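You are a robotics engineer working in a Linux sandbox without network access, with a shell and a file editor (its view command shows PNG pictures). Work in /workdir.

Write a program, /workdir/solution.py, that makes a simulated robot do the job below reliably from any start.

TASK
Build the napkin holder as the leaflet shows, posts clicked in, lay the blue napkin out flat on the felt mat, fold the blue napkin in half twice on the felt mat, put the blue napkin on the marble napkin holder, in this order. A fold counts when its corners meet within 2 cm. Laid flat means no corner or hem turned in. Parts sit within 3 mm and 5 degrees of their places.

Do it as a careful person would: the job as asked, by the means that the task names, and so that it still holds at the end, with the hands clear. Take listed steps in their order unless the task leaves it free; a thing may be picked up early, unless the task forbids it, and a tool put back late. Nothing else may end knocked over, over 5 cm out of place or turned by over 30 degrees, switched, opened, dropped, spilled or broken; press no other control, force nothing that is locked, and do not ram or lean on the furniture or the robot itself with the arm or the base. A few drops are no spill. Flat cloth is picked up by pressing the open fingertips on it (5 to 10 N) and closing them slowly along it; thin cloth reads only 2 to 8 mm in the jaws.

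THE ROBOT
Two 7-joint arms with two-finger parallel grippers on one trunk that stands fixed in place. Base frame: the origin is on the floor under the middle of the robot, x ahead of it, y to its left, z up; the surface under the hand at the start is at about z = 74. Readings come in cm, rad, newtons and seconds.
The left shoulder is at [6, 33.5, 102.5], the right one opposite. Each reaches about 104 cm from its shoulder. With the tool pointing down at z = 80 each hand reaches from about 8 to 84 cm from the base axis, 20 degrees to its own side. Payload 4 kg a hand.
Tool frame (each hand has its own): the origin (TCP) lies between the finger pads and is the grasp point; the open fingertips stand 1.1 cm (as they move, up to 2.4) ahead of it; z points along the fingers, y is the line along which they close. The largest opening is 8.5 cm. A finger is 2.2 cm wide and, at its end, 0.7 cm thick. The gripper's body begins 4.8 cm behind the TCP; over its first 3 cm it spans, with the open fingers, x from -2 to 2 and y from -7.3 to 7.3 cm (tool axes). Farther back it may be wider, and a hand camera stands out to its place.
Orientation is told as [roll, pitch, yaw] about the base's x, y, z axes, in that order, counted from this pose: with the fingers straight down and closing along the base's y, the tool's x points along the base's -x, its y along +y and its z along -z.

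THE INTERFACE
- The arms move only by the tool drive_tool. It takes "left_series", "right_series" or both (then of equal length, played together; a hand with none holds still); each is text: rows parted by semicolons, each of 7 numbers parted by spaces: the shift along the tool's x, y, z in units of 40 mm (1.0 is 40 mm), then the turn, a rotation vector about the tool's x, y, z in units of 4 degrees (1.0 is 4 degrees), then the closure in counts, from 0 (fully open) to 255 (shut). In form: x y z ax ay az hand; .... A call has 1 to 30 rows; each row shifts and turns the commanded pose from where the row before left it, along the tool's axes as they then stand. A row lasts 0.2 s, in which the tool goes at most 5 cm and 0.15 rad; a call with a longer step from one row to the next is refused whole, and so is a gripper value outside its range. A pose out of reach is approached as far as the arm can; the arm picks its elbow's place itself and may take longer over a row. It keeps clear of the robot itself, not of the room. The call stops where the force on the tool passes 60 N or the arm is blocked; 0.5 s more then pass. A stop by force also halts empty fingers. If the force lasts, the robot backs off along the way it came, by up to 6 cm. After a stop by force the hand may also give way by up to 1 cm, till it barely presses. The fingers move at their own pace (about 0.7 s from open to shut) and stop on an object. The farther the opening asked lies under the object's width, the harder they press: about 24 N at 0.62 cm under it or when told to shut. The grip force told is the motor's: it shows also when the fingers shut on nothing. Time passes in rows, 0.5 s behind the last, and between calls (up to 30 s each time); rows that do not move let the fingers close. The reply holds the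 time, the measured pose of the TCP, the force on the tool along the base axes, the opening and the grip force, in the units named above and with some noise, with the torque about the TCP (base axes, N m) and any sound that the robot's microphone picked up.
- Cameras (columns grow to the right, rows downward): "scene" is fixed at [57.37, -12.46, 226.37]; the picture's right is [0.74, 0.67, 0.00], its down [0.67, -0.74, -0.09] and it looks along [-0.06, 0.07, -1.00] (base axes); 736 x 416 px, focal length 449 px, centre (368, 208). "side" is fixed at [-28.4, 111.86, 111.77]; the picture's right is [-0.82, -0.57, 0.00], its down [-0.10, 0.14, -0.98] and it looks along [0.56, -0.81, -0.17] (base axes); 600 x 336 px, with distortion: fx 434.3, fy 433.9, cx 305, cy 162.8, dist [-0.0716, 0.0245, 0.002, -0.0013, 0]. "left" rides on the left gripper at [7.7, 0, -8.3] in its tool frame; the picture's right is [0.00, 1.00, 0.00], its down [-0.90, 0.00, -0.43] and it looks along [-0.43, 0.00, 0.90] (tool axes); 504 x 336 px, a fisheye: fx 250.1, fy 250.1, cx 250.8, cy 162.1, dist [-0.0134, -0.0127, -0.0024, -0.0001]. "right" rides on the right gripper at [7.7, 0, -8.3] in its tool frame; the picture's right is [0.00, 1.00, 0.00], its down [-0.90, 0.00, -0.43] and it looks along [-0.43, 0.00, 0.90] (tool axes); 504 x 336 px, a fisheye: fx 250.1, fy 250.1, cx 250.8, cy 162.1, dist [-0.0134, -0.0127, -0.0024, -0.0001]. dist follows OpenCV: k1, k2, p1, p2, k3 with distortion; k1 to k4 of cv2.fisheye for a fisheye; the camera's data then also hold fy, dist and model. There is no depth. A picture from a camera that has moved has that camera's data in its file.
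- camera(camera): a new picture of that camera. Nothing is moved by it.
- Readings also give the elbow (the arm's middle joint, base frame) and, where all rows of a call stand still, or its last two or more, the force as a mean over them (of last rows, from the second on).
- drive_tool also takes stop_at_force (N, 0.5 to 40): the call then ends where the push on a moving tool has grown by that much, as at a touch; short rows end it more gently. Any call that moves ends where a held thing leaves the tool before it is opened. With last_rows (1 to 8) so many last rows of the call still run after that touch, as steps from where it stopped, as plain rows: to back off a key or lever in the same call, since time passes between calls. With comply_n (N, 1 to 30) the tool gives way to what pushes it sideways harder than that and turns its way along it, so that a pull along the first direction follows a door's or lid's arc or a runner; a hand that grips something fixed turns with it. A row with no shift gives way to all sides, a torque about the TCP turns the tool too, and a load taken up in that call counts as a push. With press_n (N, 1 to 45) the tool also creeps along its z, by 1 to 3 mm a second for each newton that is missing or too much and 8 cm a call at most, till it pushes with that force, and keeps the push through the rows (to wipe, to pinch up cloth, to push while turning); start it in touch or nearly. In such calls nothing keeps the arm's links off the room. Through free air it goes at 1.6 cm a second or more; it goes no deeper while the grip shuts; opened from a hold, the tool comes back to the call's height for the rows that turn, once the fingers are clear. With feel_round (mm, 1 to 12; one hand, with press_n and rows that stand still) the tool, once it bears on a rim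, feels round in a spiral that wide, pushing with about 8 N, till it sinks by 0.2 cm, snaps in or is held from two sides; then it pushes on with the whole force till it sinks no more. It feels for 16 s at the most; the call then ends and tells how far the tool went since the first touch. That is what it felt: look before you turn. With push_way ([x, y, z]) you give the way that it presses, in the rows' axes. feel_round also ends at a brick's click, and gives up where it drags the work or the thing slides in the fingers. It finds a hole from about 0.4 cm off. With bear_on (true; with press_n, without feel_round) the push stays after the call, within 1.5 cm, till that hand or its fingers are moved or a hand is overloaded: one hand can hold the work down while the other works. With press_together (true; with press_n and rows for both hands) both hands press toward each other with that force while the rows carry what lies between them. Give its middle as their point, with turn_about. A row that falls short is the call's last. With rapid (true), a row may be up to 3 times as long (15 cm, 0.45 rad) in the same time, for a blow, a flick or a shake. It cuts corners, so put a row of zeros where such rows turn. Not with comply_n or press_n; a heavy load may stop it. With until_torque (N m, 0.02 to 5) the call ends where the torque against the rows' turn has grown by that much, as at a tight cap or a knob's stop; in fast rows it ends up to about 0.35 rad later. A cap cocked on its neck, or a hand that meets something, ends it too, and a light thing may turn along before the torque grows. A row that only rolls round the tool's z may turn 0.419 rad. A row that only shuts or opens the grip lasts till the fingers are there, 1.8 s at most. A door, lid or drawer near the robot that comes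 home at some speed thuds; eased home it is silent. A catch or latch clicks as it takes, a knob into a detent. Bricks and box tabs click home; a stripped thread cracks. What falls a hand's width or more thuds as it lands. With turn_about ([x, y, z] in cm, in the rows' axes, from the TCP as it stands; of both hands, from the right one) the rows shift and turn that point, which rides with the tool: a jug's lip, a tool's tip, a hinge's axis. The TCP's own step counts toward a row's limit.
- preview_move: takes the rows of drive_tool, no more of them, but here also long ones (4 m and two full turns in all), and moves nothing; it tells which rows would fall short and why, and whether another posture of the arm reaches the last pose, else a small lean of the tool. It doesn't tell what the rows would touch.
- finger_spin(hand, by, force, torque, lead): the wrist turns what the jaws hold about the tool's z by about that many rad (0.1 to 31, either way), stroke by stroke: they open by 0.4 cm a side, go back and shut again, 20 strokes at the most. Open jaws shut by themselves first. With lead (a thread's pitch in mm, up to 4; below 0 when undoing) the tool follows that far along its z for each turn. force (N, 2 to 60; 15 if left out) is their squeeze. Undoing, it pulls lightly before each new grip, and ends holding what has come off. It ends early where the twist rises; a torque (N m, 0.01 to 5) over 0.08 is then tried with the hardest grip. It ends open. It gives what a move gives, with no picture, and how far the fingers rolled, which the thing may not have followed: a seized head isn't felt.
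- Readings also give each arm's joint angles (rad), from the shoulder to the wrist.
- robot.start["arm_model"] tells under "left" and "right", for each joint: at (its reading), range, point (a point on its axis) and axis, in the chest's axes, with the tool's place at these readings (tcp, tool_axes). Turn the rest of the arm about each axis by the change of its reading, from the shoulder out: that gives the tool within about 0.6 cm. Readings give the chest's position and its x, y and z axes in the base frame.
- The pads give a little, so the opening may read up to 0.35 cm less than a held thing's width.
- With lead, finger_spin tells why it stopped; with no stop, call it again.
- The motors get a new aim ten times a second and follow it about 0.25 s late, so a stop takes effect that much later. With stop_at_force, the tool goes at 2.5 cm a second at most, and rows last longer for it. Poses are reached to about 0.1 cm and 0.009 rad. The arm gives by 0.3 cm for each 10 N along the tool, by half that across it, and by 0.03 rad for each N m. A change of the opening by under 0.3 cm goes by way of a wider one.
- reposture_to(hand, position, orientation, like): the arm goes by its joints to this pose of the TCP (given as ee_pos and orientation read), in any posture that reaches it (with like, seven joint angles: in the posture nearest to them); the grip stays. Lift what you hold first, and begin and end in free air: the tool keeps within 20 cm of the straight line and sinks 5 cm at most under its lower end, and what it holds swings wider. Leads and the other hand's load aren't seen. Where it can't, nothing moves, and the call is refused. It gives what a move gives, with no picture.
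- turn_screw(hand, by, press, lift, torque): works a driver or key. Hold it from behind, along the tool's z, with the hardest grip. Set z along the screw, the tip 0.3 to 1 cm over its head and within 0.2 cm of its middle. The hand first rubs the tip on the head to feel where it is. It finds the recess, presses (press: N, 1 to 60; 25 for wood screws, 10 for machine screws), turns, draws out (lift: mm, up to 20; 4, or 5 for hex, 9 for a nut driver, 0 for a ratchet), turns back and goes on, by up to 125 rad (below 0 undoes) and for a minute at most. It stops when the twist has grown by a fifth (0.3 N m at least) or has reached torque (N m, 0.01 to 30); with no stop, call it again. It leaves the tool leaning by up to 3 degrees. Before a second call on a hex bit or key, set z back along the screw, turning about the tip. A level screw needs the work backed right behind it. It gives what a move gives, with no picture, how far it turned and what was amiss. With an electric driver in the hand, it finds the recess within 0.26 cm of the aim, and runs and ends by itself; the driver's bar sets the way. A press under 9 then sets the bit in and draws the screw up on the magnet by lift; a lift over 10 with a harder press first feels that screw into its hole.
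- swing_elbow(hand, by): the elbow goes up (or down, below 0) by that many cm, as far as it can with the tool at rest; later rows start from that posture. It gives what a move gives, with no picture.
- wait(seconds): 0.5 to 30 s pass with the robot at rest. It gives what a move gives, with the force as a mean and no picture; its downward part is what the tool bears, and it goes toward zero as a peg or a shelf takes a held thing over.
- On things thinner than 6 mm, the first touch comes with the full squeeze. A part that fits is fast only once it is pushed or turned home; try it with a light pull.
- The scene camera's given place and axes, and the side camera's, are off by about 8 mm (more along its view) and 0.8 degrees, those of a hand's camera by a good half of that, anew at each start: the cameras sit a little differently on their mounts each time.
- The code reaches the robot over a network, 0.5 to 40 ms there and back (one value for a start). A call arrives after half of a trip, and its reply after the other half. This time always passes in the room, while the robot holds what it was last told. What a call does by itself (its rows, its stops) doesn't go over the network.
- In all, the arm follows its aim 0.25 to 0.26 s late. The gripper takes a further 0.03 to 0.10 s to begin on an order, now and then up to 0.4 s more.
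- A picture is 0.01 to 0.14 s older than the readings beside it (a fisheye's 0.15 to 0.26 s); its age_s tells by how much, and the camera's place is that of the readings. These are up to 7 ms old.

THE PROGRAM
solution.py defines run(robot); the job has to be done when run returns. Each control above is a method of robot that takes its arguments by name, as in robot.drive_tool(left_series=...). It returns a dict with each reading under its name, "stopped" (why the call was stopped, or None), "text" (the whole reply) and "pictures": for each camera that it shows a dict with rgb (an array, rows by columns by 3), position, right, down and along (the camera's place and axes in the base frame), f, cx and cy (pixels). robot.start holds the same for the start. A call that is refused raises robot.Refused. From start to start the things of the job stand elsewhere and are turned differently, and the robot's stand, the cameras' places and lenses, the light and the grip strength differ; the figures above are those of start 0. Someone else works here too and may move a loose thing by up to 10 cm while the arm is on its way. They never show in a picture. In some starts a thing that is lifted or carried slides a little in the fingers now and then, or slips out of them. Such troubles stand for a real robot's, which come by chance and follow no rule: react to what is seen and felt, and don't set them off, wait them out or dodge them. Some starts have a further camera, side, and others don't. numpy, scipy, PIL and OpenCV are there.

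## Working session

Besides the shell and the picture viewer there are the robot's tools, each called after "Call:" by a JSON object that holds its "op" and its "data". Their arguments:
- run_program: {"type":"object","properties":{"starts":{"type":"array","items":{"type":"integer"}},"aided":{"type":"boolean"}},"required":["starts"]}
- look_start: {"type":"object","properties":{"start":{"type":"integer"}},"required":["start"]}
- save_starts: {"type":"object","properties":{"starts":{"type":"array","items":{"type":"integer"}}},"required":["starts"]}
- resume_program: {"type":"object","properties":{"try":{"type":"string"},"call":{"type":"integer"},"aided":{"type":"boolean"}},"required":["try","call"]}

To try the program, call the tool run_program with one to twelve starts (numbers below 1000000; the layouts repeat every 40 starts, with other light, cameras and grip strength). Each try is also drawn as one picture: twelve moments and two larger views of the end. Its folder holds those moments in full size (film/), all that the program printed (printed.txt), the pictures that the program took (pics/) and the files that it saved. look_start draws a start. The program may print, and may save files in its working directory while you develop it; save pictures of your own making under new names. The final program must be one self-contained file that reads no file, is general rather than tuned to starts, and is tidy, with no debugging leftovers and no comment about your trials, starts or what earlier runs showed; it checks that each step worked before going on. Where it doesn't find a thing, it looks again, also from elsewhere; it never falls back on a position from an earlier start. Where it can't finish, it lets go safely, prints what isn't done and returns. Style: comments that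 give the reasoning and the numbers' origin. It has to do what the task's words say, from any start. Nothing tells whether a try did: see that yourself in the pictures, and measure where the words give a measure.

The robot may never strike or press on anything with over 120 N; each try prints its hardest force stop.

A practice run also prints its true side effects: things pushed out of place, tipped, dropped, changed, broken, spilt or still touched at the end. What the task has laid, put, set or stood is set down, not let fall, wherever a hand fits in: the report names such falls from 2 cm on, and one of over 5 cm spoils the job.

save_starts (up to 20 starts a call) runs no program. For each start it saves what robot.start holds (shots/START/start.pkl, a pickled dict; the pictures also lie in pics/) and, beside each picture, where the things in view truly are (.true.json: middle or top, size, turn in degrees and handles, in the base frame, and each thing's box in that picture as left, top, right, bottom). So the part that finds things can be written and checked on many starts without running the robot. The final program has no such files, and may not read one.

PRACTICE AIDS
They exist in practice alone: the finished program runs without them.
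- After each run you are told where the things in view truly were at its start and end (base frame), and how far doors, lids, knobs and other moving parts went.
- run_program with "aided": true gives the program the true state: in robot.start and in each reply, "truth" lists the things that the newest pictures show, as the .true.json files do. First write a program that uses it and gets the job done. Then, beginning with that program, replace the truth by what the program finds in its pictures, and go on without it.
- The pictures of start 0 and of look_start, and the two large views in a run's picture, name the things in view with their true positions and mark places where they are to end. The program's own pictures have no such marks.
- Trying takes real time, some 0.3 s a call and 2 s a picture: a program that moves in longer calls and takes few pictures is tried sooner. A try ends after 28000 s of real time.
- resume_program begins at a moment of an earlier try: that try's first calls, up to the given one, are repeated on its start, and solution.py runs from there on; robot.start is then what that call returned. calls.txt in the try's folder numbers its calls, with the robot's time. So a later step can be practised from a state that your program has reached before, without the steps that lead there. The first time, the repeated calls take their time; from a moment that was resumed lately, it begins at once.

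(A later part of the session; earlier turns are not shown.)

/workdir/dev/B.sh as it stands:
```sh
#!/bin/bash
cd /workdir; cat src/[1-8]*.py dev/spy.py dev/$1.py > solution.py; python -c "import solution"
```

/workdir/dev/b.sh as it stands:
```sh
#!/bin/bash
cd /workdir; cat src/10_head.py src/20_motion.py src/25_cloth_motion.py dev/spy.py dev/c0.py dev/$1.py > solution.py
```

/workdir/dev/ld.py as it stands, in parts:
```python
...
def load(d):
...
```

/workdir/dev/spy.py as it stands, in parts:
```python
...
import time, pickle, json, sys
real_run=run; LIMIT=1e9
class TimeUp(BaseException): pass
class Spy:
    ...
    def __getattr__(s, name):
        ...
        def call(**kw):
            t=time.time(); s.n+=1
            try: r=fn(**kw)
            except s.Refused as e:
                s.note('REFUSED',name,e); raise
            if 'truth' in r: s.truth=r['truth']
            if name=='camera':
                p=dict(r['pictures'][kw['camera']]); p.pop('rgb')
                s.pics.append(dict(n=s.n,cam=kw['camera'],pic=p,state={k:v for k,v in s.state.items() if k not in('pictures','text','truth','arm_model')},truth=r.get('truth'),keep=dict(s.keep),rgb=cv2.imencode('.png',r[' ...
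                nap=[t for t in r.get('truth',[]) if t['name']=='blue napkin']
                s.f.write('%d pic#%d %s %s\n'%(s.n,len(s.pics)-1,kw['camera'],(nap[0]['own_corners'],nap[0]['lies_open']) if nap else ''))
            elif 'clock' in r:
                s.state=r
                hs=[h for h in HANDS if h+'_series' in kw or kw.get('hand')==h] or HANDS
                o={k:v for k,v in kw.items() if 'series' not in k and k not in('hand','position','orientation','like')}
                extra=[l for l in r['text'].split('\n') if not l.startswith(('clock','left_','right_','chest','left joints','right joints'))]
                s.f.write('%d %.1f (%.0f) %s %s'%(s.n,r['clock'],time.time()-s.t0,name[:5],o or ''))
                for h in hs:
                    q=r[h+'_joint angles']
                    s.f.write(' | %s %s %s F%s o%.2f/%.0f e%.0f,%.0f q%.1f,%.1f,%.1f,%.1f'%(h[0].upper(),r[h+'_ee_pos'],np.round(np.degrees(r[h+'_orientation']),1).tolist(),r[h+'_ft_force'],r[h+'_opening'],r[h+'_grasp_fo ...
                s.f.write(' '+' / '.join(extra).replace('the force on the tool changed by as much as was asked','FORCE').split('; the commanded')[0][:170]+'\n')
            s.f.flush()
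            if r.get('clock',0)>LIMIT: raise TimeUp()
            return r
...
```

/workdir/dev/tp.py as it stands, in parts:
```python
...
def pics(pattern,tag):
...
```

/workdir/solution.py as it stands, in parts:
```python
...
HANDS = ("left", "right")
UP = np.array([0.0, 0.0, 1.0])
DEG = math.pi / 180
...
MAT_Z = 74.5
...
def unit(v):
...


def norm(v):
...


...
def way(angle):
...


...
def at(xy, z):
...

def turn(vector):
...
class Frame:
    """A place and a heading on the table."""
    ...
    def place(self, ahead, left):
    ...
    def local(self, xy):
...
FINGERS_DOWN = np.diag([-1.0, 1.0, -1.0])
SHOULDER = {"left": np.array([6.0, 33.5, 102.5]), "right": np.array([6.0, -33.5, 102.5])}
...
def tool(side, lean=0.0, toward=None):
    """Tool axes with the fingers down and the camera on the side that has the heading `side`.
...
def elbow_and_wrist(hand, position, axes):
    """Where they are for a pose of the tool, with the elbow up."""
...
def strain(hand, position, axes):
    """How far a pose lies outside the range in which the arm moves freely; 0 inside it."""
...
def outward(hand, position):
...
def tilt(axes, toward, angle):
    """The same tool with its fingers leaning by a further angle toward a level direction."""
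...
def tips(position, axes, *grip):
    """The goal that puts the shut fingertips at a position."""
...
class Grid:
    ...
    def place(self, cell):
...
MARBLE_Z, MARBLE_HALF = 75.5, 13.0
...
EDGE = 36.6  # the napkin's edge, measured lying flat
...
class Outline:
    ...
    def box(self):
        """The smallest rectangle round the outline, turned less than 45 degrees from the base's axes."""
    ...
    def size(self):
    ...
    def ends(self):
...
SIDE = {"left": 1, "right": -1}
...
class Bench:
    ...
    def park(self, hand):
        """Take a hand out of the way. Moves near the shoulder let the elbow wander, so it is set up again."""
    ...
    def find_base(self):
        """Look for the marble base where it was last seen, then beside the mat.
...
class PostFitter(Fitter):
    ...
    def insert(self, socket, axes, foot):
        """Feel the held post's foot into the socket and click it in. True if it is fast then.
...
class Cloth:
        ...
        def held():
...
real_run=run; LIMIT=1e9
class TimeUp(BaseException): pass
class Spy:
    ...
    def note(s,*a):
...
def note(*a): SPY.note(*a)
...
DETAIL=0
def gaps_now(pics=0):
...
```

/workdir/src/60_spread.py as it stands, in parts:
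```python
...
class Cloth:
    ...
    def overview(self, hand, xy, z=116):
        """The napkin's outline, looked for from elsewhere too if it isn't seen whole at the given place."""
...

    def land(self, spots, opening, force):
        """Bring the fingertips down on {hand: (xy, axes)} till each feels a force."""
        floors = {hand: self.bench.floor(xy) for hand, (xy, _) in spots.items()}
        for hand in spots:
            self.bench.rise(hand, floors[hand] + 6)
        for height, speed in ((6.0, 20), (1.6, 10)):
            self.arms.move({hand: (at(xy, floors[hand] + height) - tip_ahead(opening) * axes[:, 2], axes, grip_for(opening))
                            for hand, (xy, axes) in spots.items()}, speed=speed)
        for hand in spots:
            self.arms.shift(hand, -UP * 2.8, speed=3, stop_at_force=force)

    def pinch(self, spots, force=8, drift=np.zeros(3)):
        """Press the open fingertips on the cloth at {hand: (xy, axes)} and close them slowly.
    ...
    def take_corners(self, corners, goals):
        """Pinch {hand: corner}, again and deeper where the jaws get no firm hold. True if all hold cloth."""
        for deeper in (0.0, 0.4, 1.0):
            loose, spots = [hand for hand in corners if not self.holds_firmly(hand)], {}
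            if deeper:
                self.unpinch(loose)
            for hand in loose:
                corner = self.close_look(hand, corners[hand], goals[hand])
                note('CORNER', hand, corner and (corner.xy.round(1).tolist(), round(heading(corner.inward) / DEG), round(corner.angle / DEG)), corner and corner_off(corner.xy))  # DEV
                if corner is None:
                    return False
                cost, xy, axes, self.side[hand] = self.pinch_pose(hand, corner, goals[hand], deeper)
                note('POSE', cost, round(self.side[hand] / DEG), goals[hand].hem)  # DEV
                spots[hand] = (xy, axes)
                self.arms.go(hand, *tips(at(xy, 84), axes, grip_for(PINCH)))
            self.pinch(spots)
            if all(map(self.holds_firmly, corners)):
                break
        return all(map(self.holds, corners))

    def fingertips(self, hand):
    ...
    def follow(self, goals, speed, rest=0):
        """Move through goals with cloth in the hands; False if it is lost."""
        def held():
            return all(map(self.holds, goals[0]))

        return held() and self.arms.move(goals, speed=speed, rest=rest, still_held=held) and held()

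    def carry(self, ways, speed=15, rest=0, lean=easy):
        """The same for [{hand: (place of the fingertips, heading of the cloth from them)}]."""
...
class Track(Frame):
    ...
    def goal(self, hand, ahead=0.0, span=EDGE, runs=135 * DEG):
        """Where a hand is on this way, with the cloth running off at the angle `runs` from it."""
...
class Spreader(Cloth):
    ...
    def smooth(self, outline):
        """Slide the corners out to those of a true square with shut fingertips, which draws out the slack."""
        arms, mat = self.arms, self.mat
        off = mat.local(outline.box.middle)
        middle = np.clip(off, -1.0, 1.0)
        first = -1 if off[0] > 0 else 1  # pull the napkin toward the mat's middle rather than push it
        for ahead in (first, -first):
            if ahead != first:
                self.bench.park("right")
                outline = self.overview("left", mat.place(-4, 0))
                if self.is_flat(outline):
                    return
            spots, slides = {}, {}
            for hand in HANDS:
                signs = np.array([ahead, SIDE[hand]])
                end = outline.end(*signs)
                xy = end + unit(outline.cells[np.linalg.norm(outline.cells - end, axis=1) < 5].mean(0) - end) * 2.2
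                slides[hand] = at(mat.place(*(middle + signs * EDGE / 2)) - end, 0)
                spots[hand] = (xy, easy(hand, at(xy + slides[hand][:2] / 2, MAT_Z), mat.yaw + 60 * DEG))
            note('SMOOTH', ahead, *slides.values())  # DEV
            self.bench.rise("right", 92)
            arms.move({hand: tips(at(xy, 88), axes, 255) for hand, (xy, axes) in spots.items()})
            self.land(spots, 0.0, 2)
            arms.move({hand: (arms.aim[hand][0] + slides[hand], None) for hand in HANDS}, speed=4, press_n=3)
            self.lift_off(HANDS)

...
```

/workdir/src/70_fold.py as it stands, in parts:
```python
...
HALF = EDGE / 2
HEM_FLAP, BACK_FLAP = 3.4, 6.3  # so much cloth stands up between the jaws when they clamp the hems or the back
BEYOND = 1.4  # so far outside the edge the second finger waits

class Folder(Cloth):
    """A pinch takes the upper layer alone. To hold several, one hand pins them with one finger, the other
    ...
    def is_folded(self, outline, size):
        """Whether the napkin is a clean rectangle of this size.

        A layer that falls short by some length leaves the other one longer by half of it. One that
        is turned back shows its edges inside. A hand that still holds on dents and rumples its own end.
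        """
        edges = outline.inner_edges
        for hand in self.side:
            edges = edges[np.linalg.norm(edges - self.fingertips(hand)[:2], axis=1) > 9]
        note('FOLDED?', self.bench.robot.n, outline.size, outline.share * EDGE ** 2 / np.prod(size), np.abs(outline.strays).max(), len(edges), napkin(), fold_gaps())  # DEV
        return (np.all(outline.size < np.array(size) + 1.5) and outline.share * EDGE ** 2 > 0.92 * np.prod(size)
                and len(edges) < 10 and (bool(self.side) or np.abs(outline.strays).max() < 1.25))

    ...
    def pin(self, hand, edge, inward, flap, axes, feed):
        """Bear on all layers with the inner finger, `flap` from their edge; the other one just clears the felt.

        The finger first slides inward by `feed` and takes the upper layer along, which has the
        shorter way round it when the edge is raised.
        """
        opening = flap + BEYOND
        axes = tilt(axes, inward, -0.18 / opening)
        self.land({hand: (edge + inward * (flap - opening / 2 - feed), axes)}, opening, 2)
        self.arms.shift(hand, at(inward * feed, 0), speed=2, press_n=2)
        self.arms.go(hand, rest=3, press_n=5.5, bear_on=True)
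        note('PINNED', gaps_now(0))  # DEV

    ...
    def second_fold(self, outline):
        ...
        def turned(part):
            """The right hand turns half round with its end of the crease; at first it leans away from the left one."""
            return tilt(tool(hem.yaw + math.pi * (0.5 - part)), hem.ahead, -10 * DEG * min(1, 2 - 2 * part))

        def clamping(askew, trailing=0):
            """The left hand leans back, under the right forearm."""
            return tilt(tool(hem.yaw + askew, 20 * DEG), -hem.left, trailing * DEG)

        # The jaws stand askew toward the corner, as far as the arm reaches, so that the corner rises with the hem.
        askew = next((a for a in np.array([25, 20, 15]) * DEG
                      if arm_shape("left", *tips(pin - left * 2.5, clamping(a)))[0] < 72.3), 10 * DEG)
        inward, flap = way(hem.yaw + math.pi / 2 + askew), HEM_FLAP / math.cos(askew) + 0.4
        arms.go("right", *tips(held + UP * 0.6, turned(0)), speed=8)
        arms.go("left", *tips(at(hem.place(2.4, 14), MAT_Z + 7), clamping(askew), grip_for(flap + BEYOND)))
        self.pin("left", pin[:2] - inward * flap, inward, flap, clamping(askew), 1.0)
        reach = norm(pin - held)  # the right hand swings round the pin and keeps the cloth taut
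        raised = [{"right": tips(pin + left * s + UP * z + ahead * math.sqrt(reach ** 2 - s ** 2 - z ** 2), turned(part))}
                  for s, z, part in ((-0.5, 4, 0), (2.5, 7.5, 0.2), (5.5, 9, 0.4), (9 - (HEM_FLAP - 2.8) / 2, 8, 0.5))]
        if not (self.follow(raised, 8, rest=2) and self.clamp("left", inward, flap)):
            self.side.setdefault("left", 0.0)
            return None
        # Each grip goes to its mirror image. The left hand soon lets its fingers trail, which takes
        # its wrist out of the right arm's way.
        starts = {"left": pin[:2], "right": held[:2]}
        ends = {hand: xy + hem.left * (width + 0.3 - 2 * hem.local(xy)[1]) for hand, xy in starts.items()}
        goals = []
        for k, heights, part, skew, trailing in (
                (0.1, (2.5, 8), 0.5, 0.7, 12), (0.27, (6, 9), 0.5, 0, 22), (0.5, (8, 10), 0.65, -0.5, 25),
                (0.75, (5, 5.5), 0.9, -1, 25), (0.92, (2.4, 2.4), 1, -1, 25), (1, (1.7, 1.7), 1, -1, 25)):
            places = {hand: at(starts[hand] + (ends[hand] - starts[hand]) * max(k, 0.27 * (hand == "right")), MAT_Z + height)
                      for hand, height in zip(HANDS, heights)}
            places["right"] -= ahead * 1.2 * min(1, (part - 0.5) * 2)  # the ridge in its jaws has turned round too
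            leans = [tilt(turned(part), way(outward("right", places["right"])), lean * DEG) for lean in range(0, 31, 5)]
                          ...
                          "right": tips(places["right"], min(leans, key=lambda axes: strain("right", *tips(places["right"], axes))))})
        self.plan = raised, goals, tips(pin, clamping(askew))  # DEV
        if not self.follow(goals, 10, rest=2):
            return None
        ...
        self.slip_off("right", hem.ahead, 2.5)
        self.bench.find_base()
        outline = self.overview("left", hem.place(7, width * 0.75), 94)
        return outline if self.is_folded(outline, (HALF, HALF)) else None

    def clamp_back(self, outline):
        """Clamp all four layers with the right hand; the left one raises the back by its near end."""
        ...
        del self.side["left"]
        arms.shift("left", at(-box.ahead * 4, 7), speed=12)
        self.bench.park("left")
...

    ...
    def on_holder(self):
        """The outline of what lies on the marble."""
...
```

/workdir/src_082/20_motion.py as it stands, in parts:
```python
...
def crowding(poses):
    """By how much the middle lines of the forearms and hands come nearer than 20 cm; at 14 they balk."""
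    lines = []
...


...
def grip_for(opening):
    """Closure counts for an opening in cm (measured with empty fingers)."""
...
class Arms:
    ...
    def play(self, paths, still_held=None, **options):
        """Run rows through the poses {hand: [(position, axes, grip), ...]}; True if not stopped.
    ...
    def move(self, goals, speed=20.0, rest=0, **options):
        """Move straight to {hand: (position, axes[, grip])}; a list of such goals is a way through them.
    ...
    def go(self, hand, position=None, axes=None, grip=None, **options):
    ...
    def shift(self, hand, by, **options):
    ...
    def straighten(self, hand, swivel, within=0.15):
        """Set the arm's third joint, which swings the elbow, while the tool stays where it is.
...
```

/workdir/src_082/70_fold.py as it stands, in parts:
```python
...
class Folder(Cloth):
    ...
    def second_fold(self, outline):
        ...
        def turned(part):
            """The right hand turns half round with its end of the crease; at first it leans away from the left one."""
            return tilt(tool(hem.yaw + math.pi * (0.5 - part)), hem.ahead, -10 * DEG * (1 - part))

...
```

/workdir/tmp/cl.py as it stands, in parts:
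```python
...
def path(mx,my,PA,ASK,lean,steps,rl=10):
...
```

```bash
cd /workdir; cat > tmp/cl4.py <<'P'
import sys,re,pickle; sys.path.insert(0,'.')
from solution import *
def segs(h,p,a,e=None):
    e2,w=elbow_and_wrist(h,p,a); e=e2 if e is None else e
    return {'U':np.linspace(SHOULDER[h],e,14),'F':np.linspace(e,w,14),'H':np.linspace(w,p-8*a[:,2],10)}
def table(L,R):
    D={a+b:round(float(np.linalg.norm(L[a][:,None]-R[b],axis=2).min()),1) for a in L for b in R}
    return {k:v for k,v in D.items() if v<21}
if __name__=='__main__':
  for s in (0,1,3,15,8,4,6):
    d='runs/082_start%d'%s; L=open(d+'/log.txt').read().split('\n'); P={p['n']:p for p in pickle.load(open(d+'/pics.pkl','rb'))}
    for tag in ('PINNED','SHUT','DOWN2'):
        i=[k for k,l in enumerate(L) if l.startswith('## '+tag)][0]; st=P[int(L[i-1].split()[0])]['state']
        po={h:(np.array(st[h+'_ee_pos']),Rotation.from_euler('xyz',st[h+'_orientation']).as_matrix()@FINGERS_DOWN) for h in HANDS}
        print(s,tag,table(*[segs(h,*po[h],np.array(st[h+'_elbow'])) for h in HANDS]),'eR',np.round(st['right_elbow']),elbow_and_wrist('right',*po['right'])[0].round(),'eL',np.round(st['left_elbow']),elbow_and_wrist('left',*po['left'])[0].round())
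P
python tmp/cl4.py
```

```text
0 PINNED {'FU': 14.0, 'FF': 17.0, 'HU': 15.1, 'HF': 17.7, 'HH': 18.2} eR [ 39. -21. 125.] [ 40. -23. 125.] eL [ 23.   3. 127.] [ 23.   3. 126.]
0 SHUT {'UU': 16.9, 'UF': 16.9, 'FU': 12.6, 'FF': 12.2, 'HU': 19.9, 'HF': 19.9, 'HH': 17.1} eR [ 29. -11. 130.] [ 33. -18. 131.] eL [ 22.   4. 128.] [ 23.   5. 128.]
0 DOWN2 {'FU': 12.6, 'FF': 11.6, 'HU': 13.4, 'HF': 11.6, 'HH': 17.8} eR [ 34. -10. 125.] [ 37. -16. 125.] eL [ 12.   7. 135.] [ 21.  16. 138.]
1 PINNED {'FU': 12.0, 'FF': 15.0, 'HU': 13.9, 'HF': 15.0, 'HH': 18.0} eR [ 41. -22. 122.] [ 42. -25. 122.] eL [ 13.  -8. 109.] [ 26.   1. 121.]
1 SHUT {'UU': 17.6, 'FU': 12.0, 'FF': 19.9, 'HF': 20.0, 'HH': 17.0} eR [ 32. -12. 128.] [ 35. -20. 130.] eL [ 11.  -8. 110.] [ 25.   3. 123.]
1 DOWN2 {'FU': 10.5, 'FF': 10.5, 'HU': 11.8, 'HF': 10.5, 'HH': 17.3} eR [ 38. -17. 125.] [ 39. -20. 125.] eL [ 10.  -7. 116.] [ 25.   8. 130.]
3 PINNED {'FU': 13.9, 'FF': 16.7, 'HU': 15.1, 'HF': 17.6, 'HH': 18.3} eR [ 39. -21. 125.] [ 40. -22. 124.] eL [ 24.   3. 126.] [ 24.   3. 126.]
3 SHUT {'UU': 16.1, 'UF': 16.1, 'FU': 12.1, 'FF': 11.5, 'HU': 19.9, 'HF': 20.0, 'HH': 17.1} eR [ 29. -11. 130.] [ 33. -17. 131.] eL [ 23.   4. 128.] [ 23.   4. 128.]
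3 DOWN2 {'FU': 12.1, 'FF': 11.4, 'HU': 13.3, 'HF': 11.4, 'HH': 17.9} eR [ 33. -10. 125.] [ 36. -15. 126.] eL [ 11.   5. 134.] [ 21.  15. 137.]
15 PINNED {'FU': 11.6, 'FF': 17.2, 'HU': 14.3, 'HF': 17.8, 'HH': 18.1} eR [ 39. -22. 125.] [ 40. -25. 126.] eL [ 18.  -2. 122.] [ 24.   1. 122.]
15 SHUT {'UU': 15.1, 'UF': 15.9, 'FU': 10.1, 'FF': 13.6, 'HU': 20.3, 'HH': 17.0} eR [ 29. -11. 130.] [ 32. -20. 132.] eL [ 18.  -1. 124.] [ 23.   2. 125.]
15 DOWN2 {'FU': 10.9, 'FF': 11.2, 'HU': 12.8, 'HF': 11.2, 'HH': 17.3} eR [ 33. -11. 127.] [ 36. -18. 128.] eL [  6.  -2. 125.] [ 21.  12. 136.]
8 PINNED {'FU': 12.2, 'FF': 17.2, 'HU': 14.2, 'HF': 18.3, 'HH': 17.9} eR [ 39. -22. 126.] [ 40. -25. 126.] eL [ 23.   0. 123.] [ 23.   1. 123.]
8 SHUT {'UU': 15.1, 'UF': 15.1, 'FU': 11.1, 'FF': 12.2, 'HU': 19.9, 'HH': 16.8} eR [ 29. -11. 130.] [ 32. -20. 132.] eL [ 22.   2. 125.] [ 23.   2. 125.]
8 DOWN2 {'FU': 10.9, 'FF': 11.0, 'HU': 12.5, 'HF': 11.0, 'HH': 17.5} eR [ 33. -11. 126.] [ 36. -18. 128.] eL [  4.  -5. 121.] [ 21.  13. 136.]
4 PINNED {'FU': 13.2, 'FF': 18.6, 'HU': 14.8, 'HF': 18.7, 'HH': 18.1} eR [ 40. -28. 126.] [ 40. -28. 126.] eL [ 22.  -3. 117.] [ 24.  -2. 117.]
4 SHUT {'UU': 20.7, 'FU': 14.5, 'FF': 17.5, 'HU': 20.7, 'HH': 16.9} eR [ 31. -18. 133.] [ 32. -23. 134.] eL [ 21.  -2. 120.] [ 23.  -1. 120.]
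4 DOWN2 {'HH': 16.8} eR [ 31.  -3. 117.] [ 36.  -9. 120.] eL [ 34.  29. 134.] [ 33.  27. 134.]
6 PINNED {'FU': 11.6, 'FF': 17.8, 'HU': 14.7, 'HF': 19.0, 'HH': 18.1} eR [ 39. -23. 126.] [ 40. -28. 126.] eL [ 23.  -2. 118.] [ 23.  -2. 118.]
6 SHUT {'UU': 15.2, 'UF': 15.8, 'FU': 11.7, 'FF': 14.0, 'HH': 16.9} eR [ 28. -12. 131.] [ 32. -23. 134.] eL [ 23.  -1. 121.] [ 23.  -1. 121.]
6 DOWN2 {'HH': 16.8} eR [ 31.  -2. 117.] [ 36.  -9. 119.] eL [ 36.  40. 131.] [ 33.  27. 134.]
```

```bash
cd /workdir; cat > tmp/cl5.py <<'P'
import sys; sys.path.insert(0,'.'); sys.path.insert(0,'tmp')
from solution import *
from cl4 import segs
def sw(h,p,a,ang):
    e,w=elbow_and_wrist(h,p,a); ax=unit(w-SHOULDER[h]); return SHOULDER[h]+turn(ax*ang*(-SIDE[h]))@(e-SHOULDER[h])
def dist(o,aR,aL):
    L=segs('left',*o['left'],sw('left',*o['left'],aL)); R=segs('right',*o['right'],sw('right',*o['right'],aR))
    return min(np.linalg.norm(L[a][:,None]-R[b],axis=2).min() for a in L for b in R)
for mx,my in ((47.8,2),(62.8,-3),(62.8,2),(62.8,-13)):
  hem=Frame((max(60,mx+1.5)-16.8,my+1.3-18.3),0); left,ahead=at(hem.left,0),at(hem.ahead,0); width=36.6
  pin=at(hem.place(2.4,3.4),MAT_Z); held=at(hem.place(16.8,1.3),MAT_Z+.7); reach=norm(pin-held); ASK=25 if my>-13 else 10
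  turned=lambda part: tilt(tool(math.pi*(0.5-part)),hem.ahead,-10*DEG*(1-part))
  cl=lambda y,t: tilt(tool(ASK*y*DEG,20*DEG),-hem.left,t*DEG)
  for name,steps in (('old',((.25,8,.5,1,0),(.5,10,.65,.4,7.5),(.75,5.5,.9,-.6,20),(1,1.7,1,-1,25))),('mid',((.25,8,.5,.5,12),(.5,10,.65,0,18),(.75,5.5,.9,-.6,23),(1,1.7,1,-1,25)))):
    out=[{'left':tips(pin+UP*6-left*2.5,cl(1,0)),'right':tips(held,turned(0))}]
    for s,z,part in ((-0.5,4,0),(2.5,7.5,.2),(5.5,9,.4),(8.7,8,.5)):
        out.append({'left':tips(pin,cl(1,0)),'right':tips(pin+left*s+UP*z+ahead*math.sqrt(reach**2-s*s-z*z),turned(part))})
    starts={'left':pin[:2],'right':held[:2]}; ends={h:xy+hem.left*(width-2*hem.local(xy)[1]) for h,xy in starts.items()}
    for k,hl,part,y,t in steps:
        pl={h:at(starts[h]+(ends[h]-starts[h])*k,MAT_Z+hl) for h in HANDS}
        leans=[tilt(turned(part),way(outward('right',pl['right'])),l*DEG) for l in range(0,31,5)]
        out.append({'left':tips(pl['left'],cl(y,t)),'right':tips(pl['right'],min(leans,key=lambda a:strain('right',*tips(pl['right'],a))))})
    for aR,aL in ((-.35,-.1),(.4,0),(.4,.3)):
        print(mx,my,name,aR,aL,np.round([dist(o,aR,aL) for o in out],1),'eRy',round(min(sw('right',*o['right'],aR)[1] for o in out)))
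P
python tmp/cl5.py
```

```text
47.8 2 old -0.35 -0.1 [ 6.5 11.8 12.7 12.8 11.7 10.9 15.  17.8 16.7] eRy -16
47.8 2 old 0.4 0 [12.8 18.4 19.1 18.3 18.2 17.3 18.6 17.8 16.7] eRy -29
47.8 2 old 0.4 0.3 [12.8 18.4 19.1 18.3 17.7 17.3 18.6 17.8 16.7] eRy -29
47.8 2 mid -0.35 -0.1 [ 6.5 11.8 12.7 12.8 11.7 16.2 18.9 17.9 16.7] eRy -16
47.8 2 mid 0.4 0 [12.8 18.4 19.1 18.3 18.2 19.  18.9 17.9 16.7] eRy -29
47.8 2 mid 0.4 0.3 [12.8 18.4 19.1 18.3 17.7 19.  18.9 17.9 16.7] eRy -29
62.8 -3 old -0.35 -0.1 [ 4.9 10.7 12.1 13.1 12.3  9.  12.8 17.7 16.5] eRy -20
62.8 -3 old 0.4 0 [ 9.7 15.9 17.5 18.3 17.9 14.3 18.6 17.7 16.5] eRy -31
62.8 -3 old 0.4 0.3 [ 9.7 15.9 17.8 18.3 17.6 14.3 18.6 17.7 16.5] eRy -31
62.8 -3 mid -0.35 -0.1 [ 4.9 10.7 12.1 13.1 12.3 14.  18.9 17.9 16.5] eRy -20
62.8 -3 mid 0.4 0 [ 9.7 15.9 17.5 18.3 17.9 19.  18.9 17.9 16.5] eRy -31
62.8 -3 mid 0.4 0.3 [ 9.7 15.9 17.8 18.3 17.6 19.  18.9 17.9 16.5] eRy -31
62.8 2 old -0.35 -0.1 [ 5.3 10.8 11.8 12.3 11.1  8.6 14.5 17.2 16.2] eRy -17
62.8 2 old 0.4 0 [10.8 16.6 17.8 18.1 16.6 14.2 17.8 17.2 16.2] eRy -28
62.8 2 old 0.4 0.3 [10.8 16.6 18.1 18.  16.3 14.2 17.8 17.2 16.2] eRy -28
62.8 2 mid -0.35 -0.1 [ 5.3 10.8 11.8 12.3 11.1 15.  18.2 17.3 16.2] eRy -17
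62.8 2 mid 0.4 0 [10.8 16.6 17.8 18.1 16.6 19.  18.2 17.3 16.2] eRy -28
62.8 2 mid 0.4 0.3 [10.8 16.6 18.1 18.  16.3 19.  18.2 17.3 16.2] eRy -28
62.8 -13 old -0.35 -0.1 [ 6.1 11.3 13.3 14.8 14.8  9.4 12.1 18.4 17.5] eRy -25
62.8 -13 old 0.4 0 [ 8.8 15.2 17.4 18.2 17.9 15.2 18.6 18.4 17.5] eRy -38
62.8 -13 old 0.4 0.3 [ 8.8 15.2 17.5 18.2 17.9 15.2 18.6 18.4 17.5] eRy -38
62.8 -13 mid -0.35 -0.1 [ 6.1 11.3 13.3 14.8 14.8 13.9 17.5 18.5 17.5] eRy -25
62.8 -13 mid 0.4 0 [ 8.8 15.2 17.4 18.2 17.9 19.1 18.9 18.5 17.5] eRy -38
62.8 -13 mid 0.4 0.3 [ 8.8 15.2 17.5 18.2 17.9 19.1 18.9 18.5 17.5] eRy -38
```

```bash
cd /workdir; for d in $(ls -d runs/082_start* | sort -V); do echo $d $(stat -c %y $d/log.txt | cut -c12-19) $(grep -E "^[0-9]+ [0-9.]+ \(" $d/log.txt | tail -1 | cut -d' ' -f1-3) $(grep "## BUILT" $d/log.txt) $(grep "## FLAT " $d/log.txt | head -1) $(grep "## MAT" $d/log.txt | cut -c8-24); done
python - <<'P'
def sub(f,a,b,n=1):
    s=open(f).read(); assert s.count(a)>=1,(f,a); open(f,'w').write(s.replace(a,b,n))
f='src/70_fold.py'
sub(f,'''        self.pinch(spots)
        if not all(map(self.holds_firmly''','''        arms.straighten("right", ELBOW_OUT)  # for the second fold, the left arm has to reach in under it
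        self.pinch(spots)
        if not all(map(self.holds_firmly''')
sub(f,'''BEYOND = 1.4''','''ELBOW_OUT = -0.5  # the third joint with the elbow swung outward
BEYOND = 1.4''')
sub(f,'''-10 * DEG * min(1, 2 - 2 * part))''','''-10 * DEG * (1 - part))''')
sub(f,'''        arms.go("right", *tips(held + UP * 0.6, turned(0)), speed=8)
        arms.go("left", *tips(at(hem.place(2.4, 14), MAT_Z + 7), clamping(askew), grip_for(flap + BEYOND)))''','''        arms.straighten("left", ELBOW_OUT / 2, 0.3)
        arms.go("right", *tips(held + UP * 0.6, turned(0)), speed=8)
        arms.go("left", *tips(at(hem.place(2.4, 18), MAT_Z + 4), clamping(askew), grip_for(flap + BEYOND)))''')
sub(f,'''        for k, heights, part, skew, trailing in (
                (0.1, (2.5, 8), 0.5, 0.7, 12), (0.27, (6, 9), 0.5, 0, 22), (0.5, (8, 10), 0.65, -0.5, 25),
                (0.75, (5, 5.5), 0.9, -1, 25), (0.92, (2.4, 2.4), 1, -1, 25), (1, (1.7, 1.7), 1, -1, 25)):
            places = {hand: at(starts[hand] + (ends[hand] - starts[hand]) * max(k, 0.27 * (hand == "right")), MAT_Z + height)
                      for hand, height in zip(HANDS, heights)}
''','''        for k, height, part, skew, trailing in ((0.25, 7.5, 0.5, 0.5, 12), (0.5, 9.5, 0.65, 0, 18), (0.75, 5.5, 0.9, -0.6, 23),
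                                                (0.92, 2.4, 1, -1, 25), (1, 1.7, 1, -1, 25)):
            places = {hand: at(starts[hand] + (ends[hand] - starts[hand]) * k, MAT_Z + height) for hand in HANDS}
''')
sub(f,'''        self.plan = raised, goals, tips(pin, clamping(askew))  # DEV
''','')
sub(f,'''        self.bench.find_base()
        outline = self.overview("left", hem''','''        self.bench.park("right")
        self.bench.find_base()
        outline = self.overview("left", hem''')
sub(f,'''opening / 2 - feed), axes)}, opening, 2)''','''opening / 2 - feed), axes)}, opening, 2, hover=3.5)''')
sub(f,'''(size) + 1.5) and''','''(size) + (1.5, 1.5 if size[1] < EDGE else 1.15)) and''')
sub(f,'''        arms.shift("left", at(-box.ahead * 4, 7), speed=12)''','''        arms.shift("left", at(-box.ahead * 2.5, 3), speed=12)
        arms.shift("left", at(box.left * 12, 3), speed=15)  # out from under the right arm''')
f='src/60_spread.py'
sub(f,'''    def land(self, spots, opening, force):''','''    def land(self, spots, opening, force, hover=6.0):''')
sub(f,'''floors[hand] + 6)
        for height, speed in ((6.0, 20), (1.6, 10)):''','''floors[hand] + hover)
        for height, speed in ((hover, 20), (1.6, 10)):''')
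sub(f,'''        def held():
            return all(map(self.holds, goals[0]))

        return held() and self.arms.move(goals, speed=speed, rest=rest, still_held=held) and held()
''','''        def held():
            return all(map(self.holds, goals[0]))

        return (held() and self.arms.move(goals, speed=speed, rest=rest, still_held=held) and held()
                and all(norm(self.arms.position(hand) - goal[0]) < 4 for hand, goal in goals[-1].items()))
''')
sub(f,'''False if it is lost."""''','''False if it is lost or an arm balks."""''')
f='src/20_motion.py'
sub(f,'''hand: hand''' if 0 else '''at 14 they balk''','''at 12 they balk''')
P
cat > dev/m17.py <<'P'

LIMIT=1150; DETAIL=1
def exp_put(self, outline):
    arms, holder = self.arms, self.bench.holder
    if not self.clamp_back(outline): raise TimeUp()
    start, yaw = self.fingertips("right"), outline.box.yaw
    lifted = [(start + at(outline.box.left * left, up), tool(yaw)) for left, up in ((1, 3.5), (2, 8.5))]
    lifted += [(at(self.mat.place(-3, 3), MAT_Z + 15), tool(yaw)), (at(holder.place(0, 24), 100), tool(holder.yaw))]
    if not self.follow([{"right": tips(*pose)} for pose in lifted], 10, rest=2): raise TimeUp()
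    note('STAGE', gaps_now(0))
    order=[[(0,0),(0,1),(1,1),(1,0)],[(1,0),(1,1),(0,1),(0,0)],[(0,1),(0,0),(1,0),(1,1)],[(1,1),(1,0),(0,0),(0,1)]][SEED//2%4]
    for i,(flip,low) in enumerate(order):
        sg=-1 if flip else 1
        axes = tool(holder.yaw + sg*math.pi / 2)
        def over(ahead, z, lean=0.0): return at(holder.place(ahead, 0.7*sg), z), tilt(axes, -holder.ahead, lean * DEG)
        first=[over(-8,102), over(-22, 100, 25), over(-22, 80 if low else 86.5, 25)]
        second=[over(-16,79,15),over(-10,78.5,5),over(3.8, MARBLE_Z + 1)] if low else [over(-13, 86.5, 10), over(-8, 86), over(-2, 82), over(3.8, MARBLE_Z + 1)]
        if not self.follow([{"right": tips(*pose)} for pose in first], 18, rest=2): raise TimeUp()
        note('HANG',flip,low,gaps_now(0))
        if not self.follow([{"right": tips(*pose)} for pose in second], 7, rest=2): raise TimeUp()
        SPY.camera(camera='right')
        note('VAR',flip,low,i,self.bench.robot.n,self.fingertips('right'),gaps_now(0))
        if i<3:
            if not self.follow([{"right": tips(*pose)} for pose in (over(-1,86),over(-4,102))], 18): raise TimeUp()
    position = arms.aim["right"][0]
    arms.play({"right": [(position + at(holder.ahead * ahead, up), tilt(axes, -holder.ahead, lean * DEG), grip_for(opening))
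                         for ahead, up, lean, opening in ((0.5, 0.2, 7, 1.2), (1.2, 0.5, 14, 1.8), (1.8, 1.4, 15, 2), (2.6, 2.7, 15, 2),
                                                          (3.6, 4, 15, 2), (4.8, 5, 15, 2), (6, 6, 15, 2), (7, 7.5, 15, 2))]}, lambda: True)
    del self.side["right"]
    outline = self.on_holder(); self.is_folded(outline, (HALF, HALF)); raise TimeUp()
Folder.put_on_holder=exp_put
_sf=Folder.second_fold
def sf(self,o):
    r=_sf(self,o)
    if not r: raise TimeUp()
    return r
Folder.second_fold=sf
def main(robot):
    global SEED,HEM_FLAP
    SEED=int(round(robot.start['left_ee_pos'][0]*100+robot.start['right_ee_pos'][1]*100))%8
    HEM_FLAP=(3.4,4.8)[SEED%2]; note('SEED',SEED,HEM_FLAP)
    real_run(robot); note('END',robot.n)
P
dev/B.sh m17; python -m pyflakes solution.py 2>/dev/null | head
```

```text
runs/082_start0 12:39:30 708 1102.7 (2462) ## BUILT 363 466.60 ## FLAT 497 699.00 [53.24, 2.03] -0.
runs/082_start1 12:36:15 721 1101.1 (2225) ## BUILT 235 302.00 ## FLAT 334 475.00 [62.76, -2.91] -0
runs/082_start3 12:41:24 690 1100.8 (2577) ## BUILT 237 307.90 ## FLAT 369 554.30 [47.71, 2.04] -0.
runs/082_start4 12:39:29 707 1102.4 (2463) ## BUILT 304 383.50 ## FLAT 653 1003.20 [57.9, -7.89] 0.4
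runs/082_start6 12:35:26 579 914.7 (2222) ## BUILT 233 310.00 ## FLAT 491 751.00 [47.85, -8.08] -0
runs/082_start7 12:34:57 714 1102.3 (2191) ## BUILT 232 309.10 [57.93, -13.13] -
runs/082_start8 12:37:19 708 1102.7 (2289) ## BUILT 349 472.40 ## FLAT 614 917.80 [53.09, -3.03] -1
runs/082_start9 12:06:55 318 412.3 (508) [53.15, -13.04] -
runs/082_start10 12:33:49 719 1103.2 (2076) ## BUILT 344 449.70 [53.07, -2.78] -0
runs/082_start13 12:32:48 722 1101.7 (2023) ## BUILT 290 380.40 [57.93, -12.77] -
runs/082_start14 12:20:25 728 1100.5 (1273) [52.78, -7.92] -0
runs/082_start15 12:45:33 677 1107.0 (2780) ## BUILT 237 303.90 ## FLAT 348 490.00 [52.92, -2.92] 0.
```

```bash
cd /workdir; sed -i "s/if r.get('clock',0)>LIMIT: raise TimeUp()/if r.get('clock',0)>LIMIT or time.time()-s.t0>WALL: raise TimeUp()/; s/LIMIT=1e9/LIMIT=1e9; WALL=1e9/" dev/spy.py; sed -i 's/^LIMIT=1150; DETAIL=1/LIMIT=1400; WALL=2450; DETAIL=1/' dev/m17.py; dev/B.sh m17
```

```text
(no output)
```

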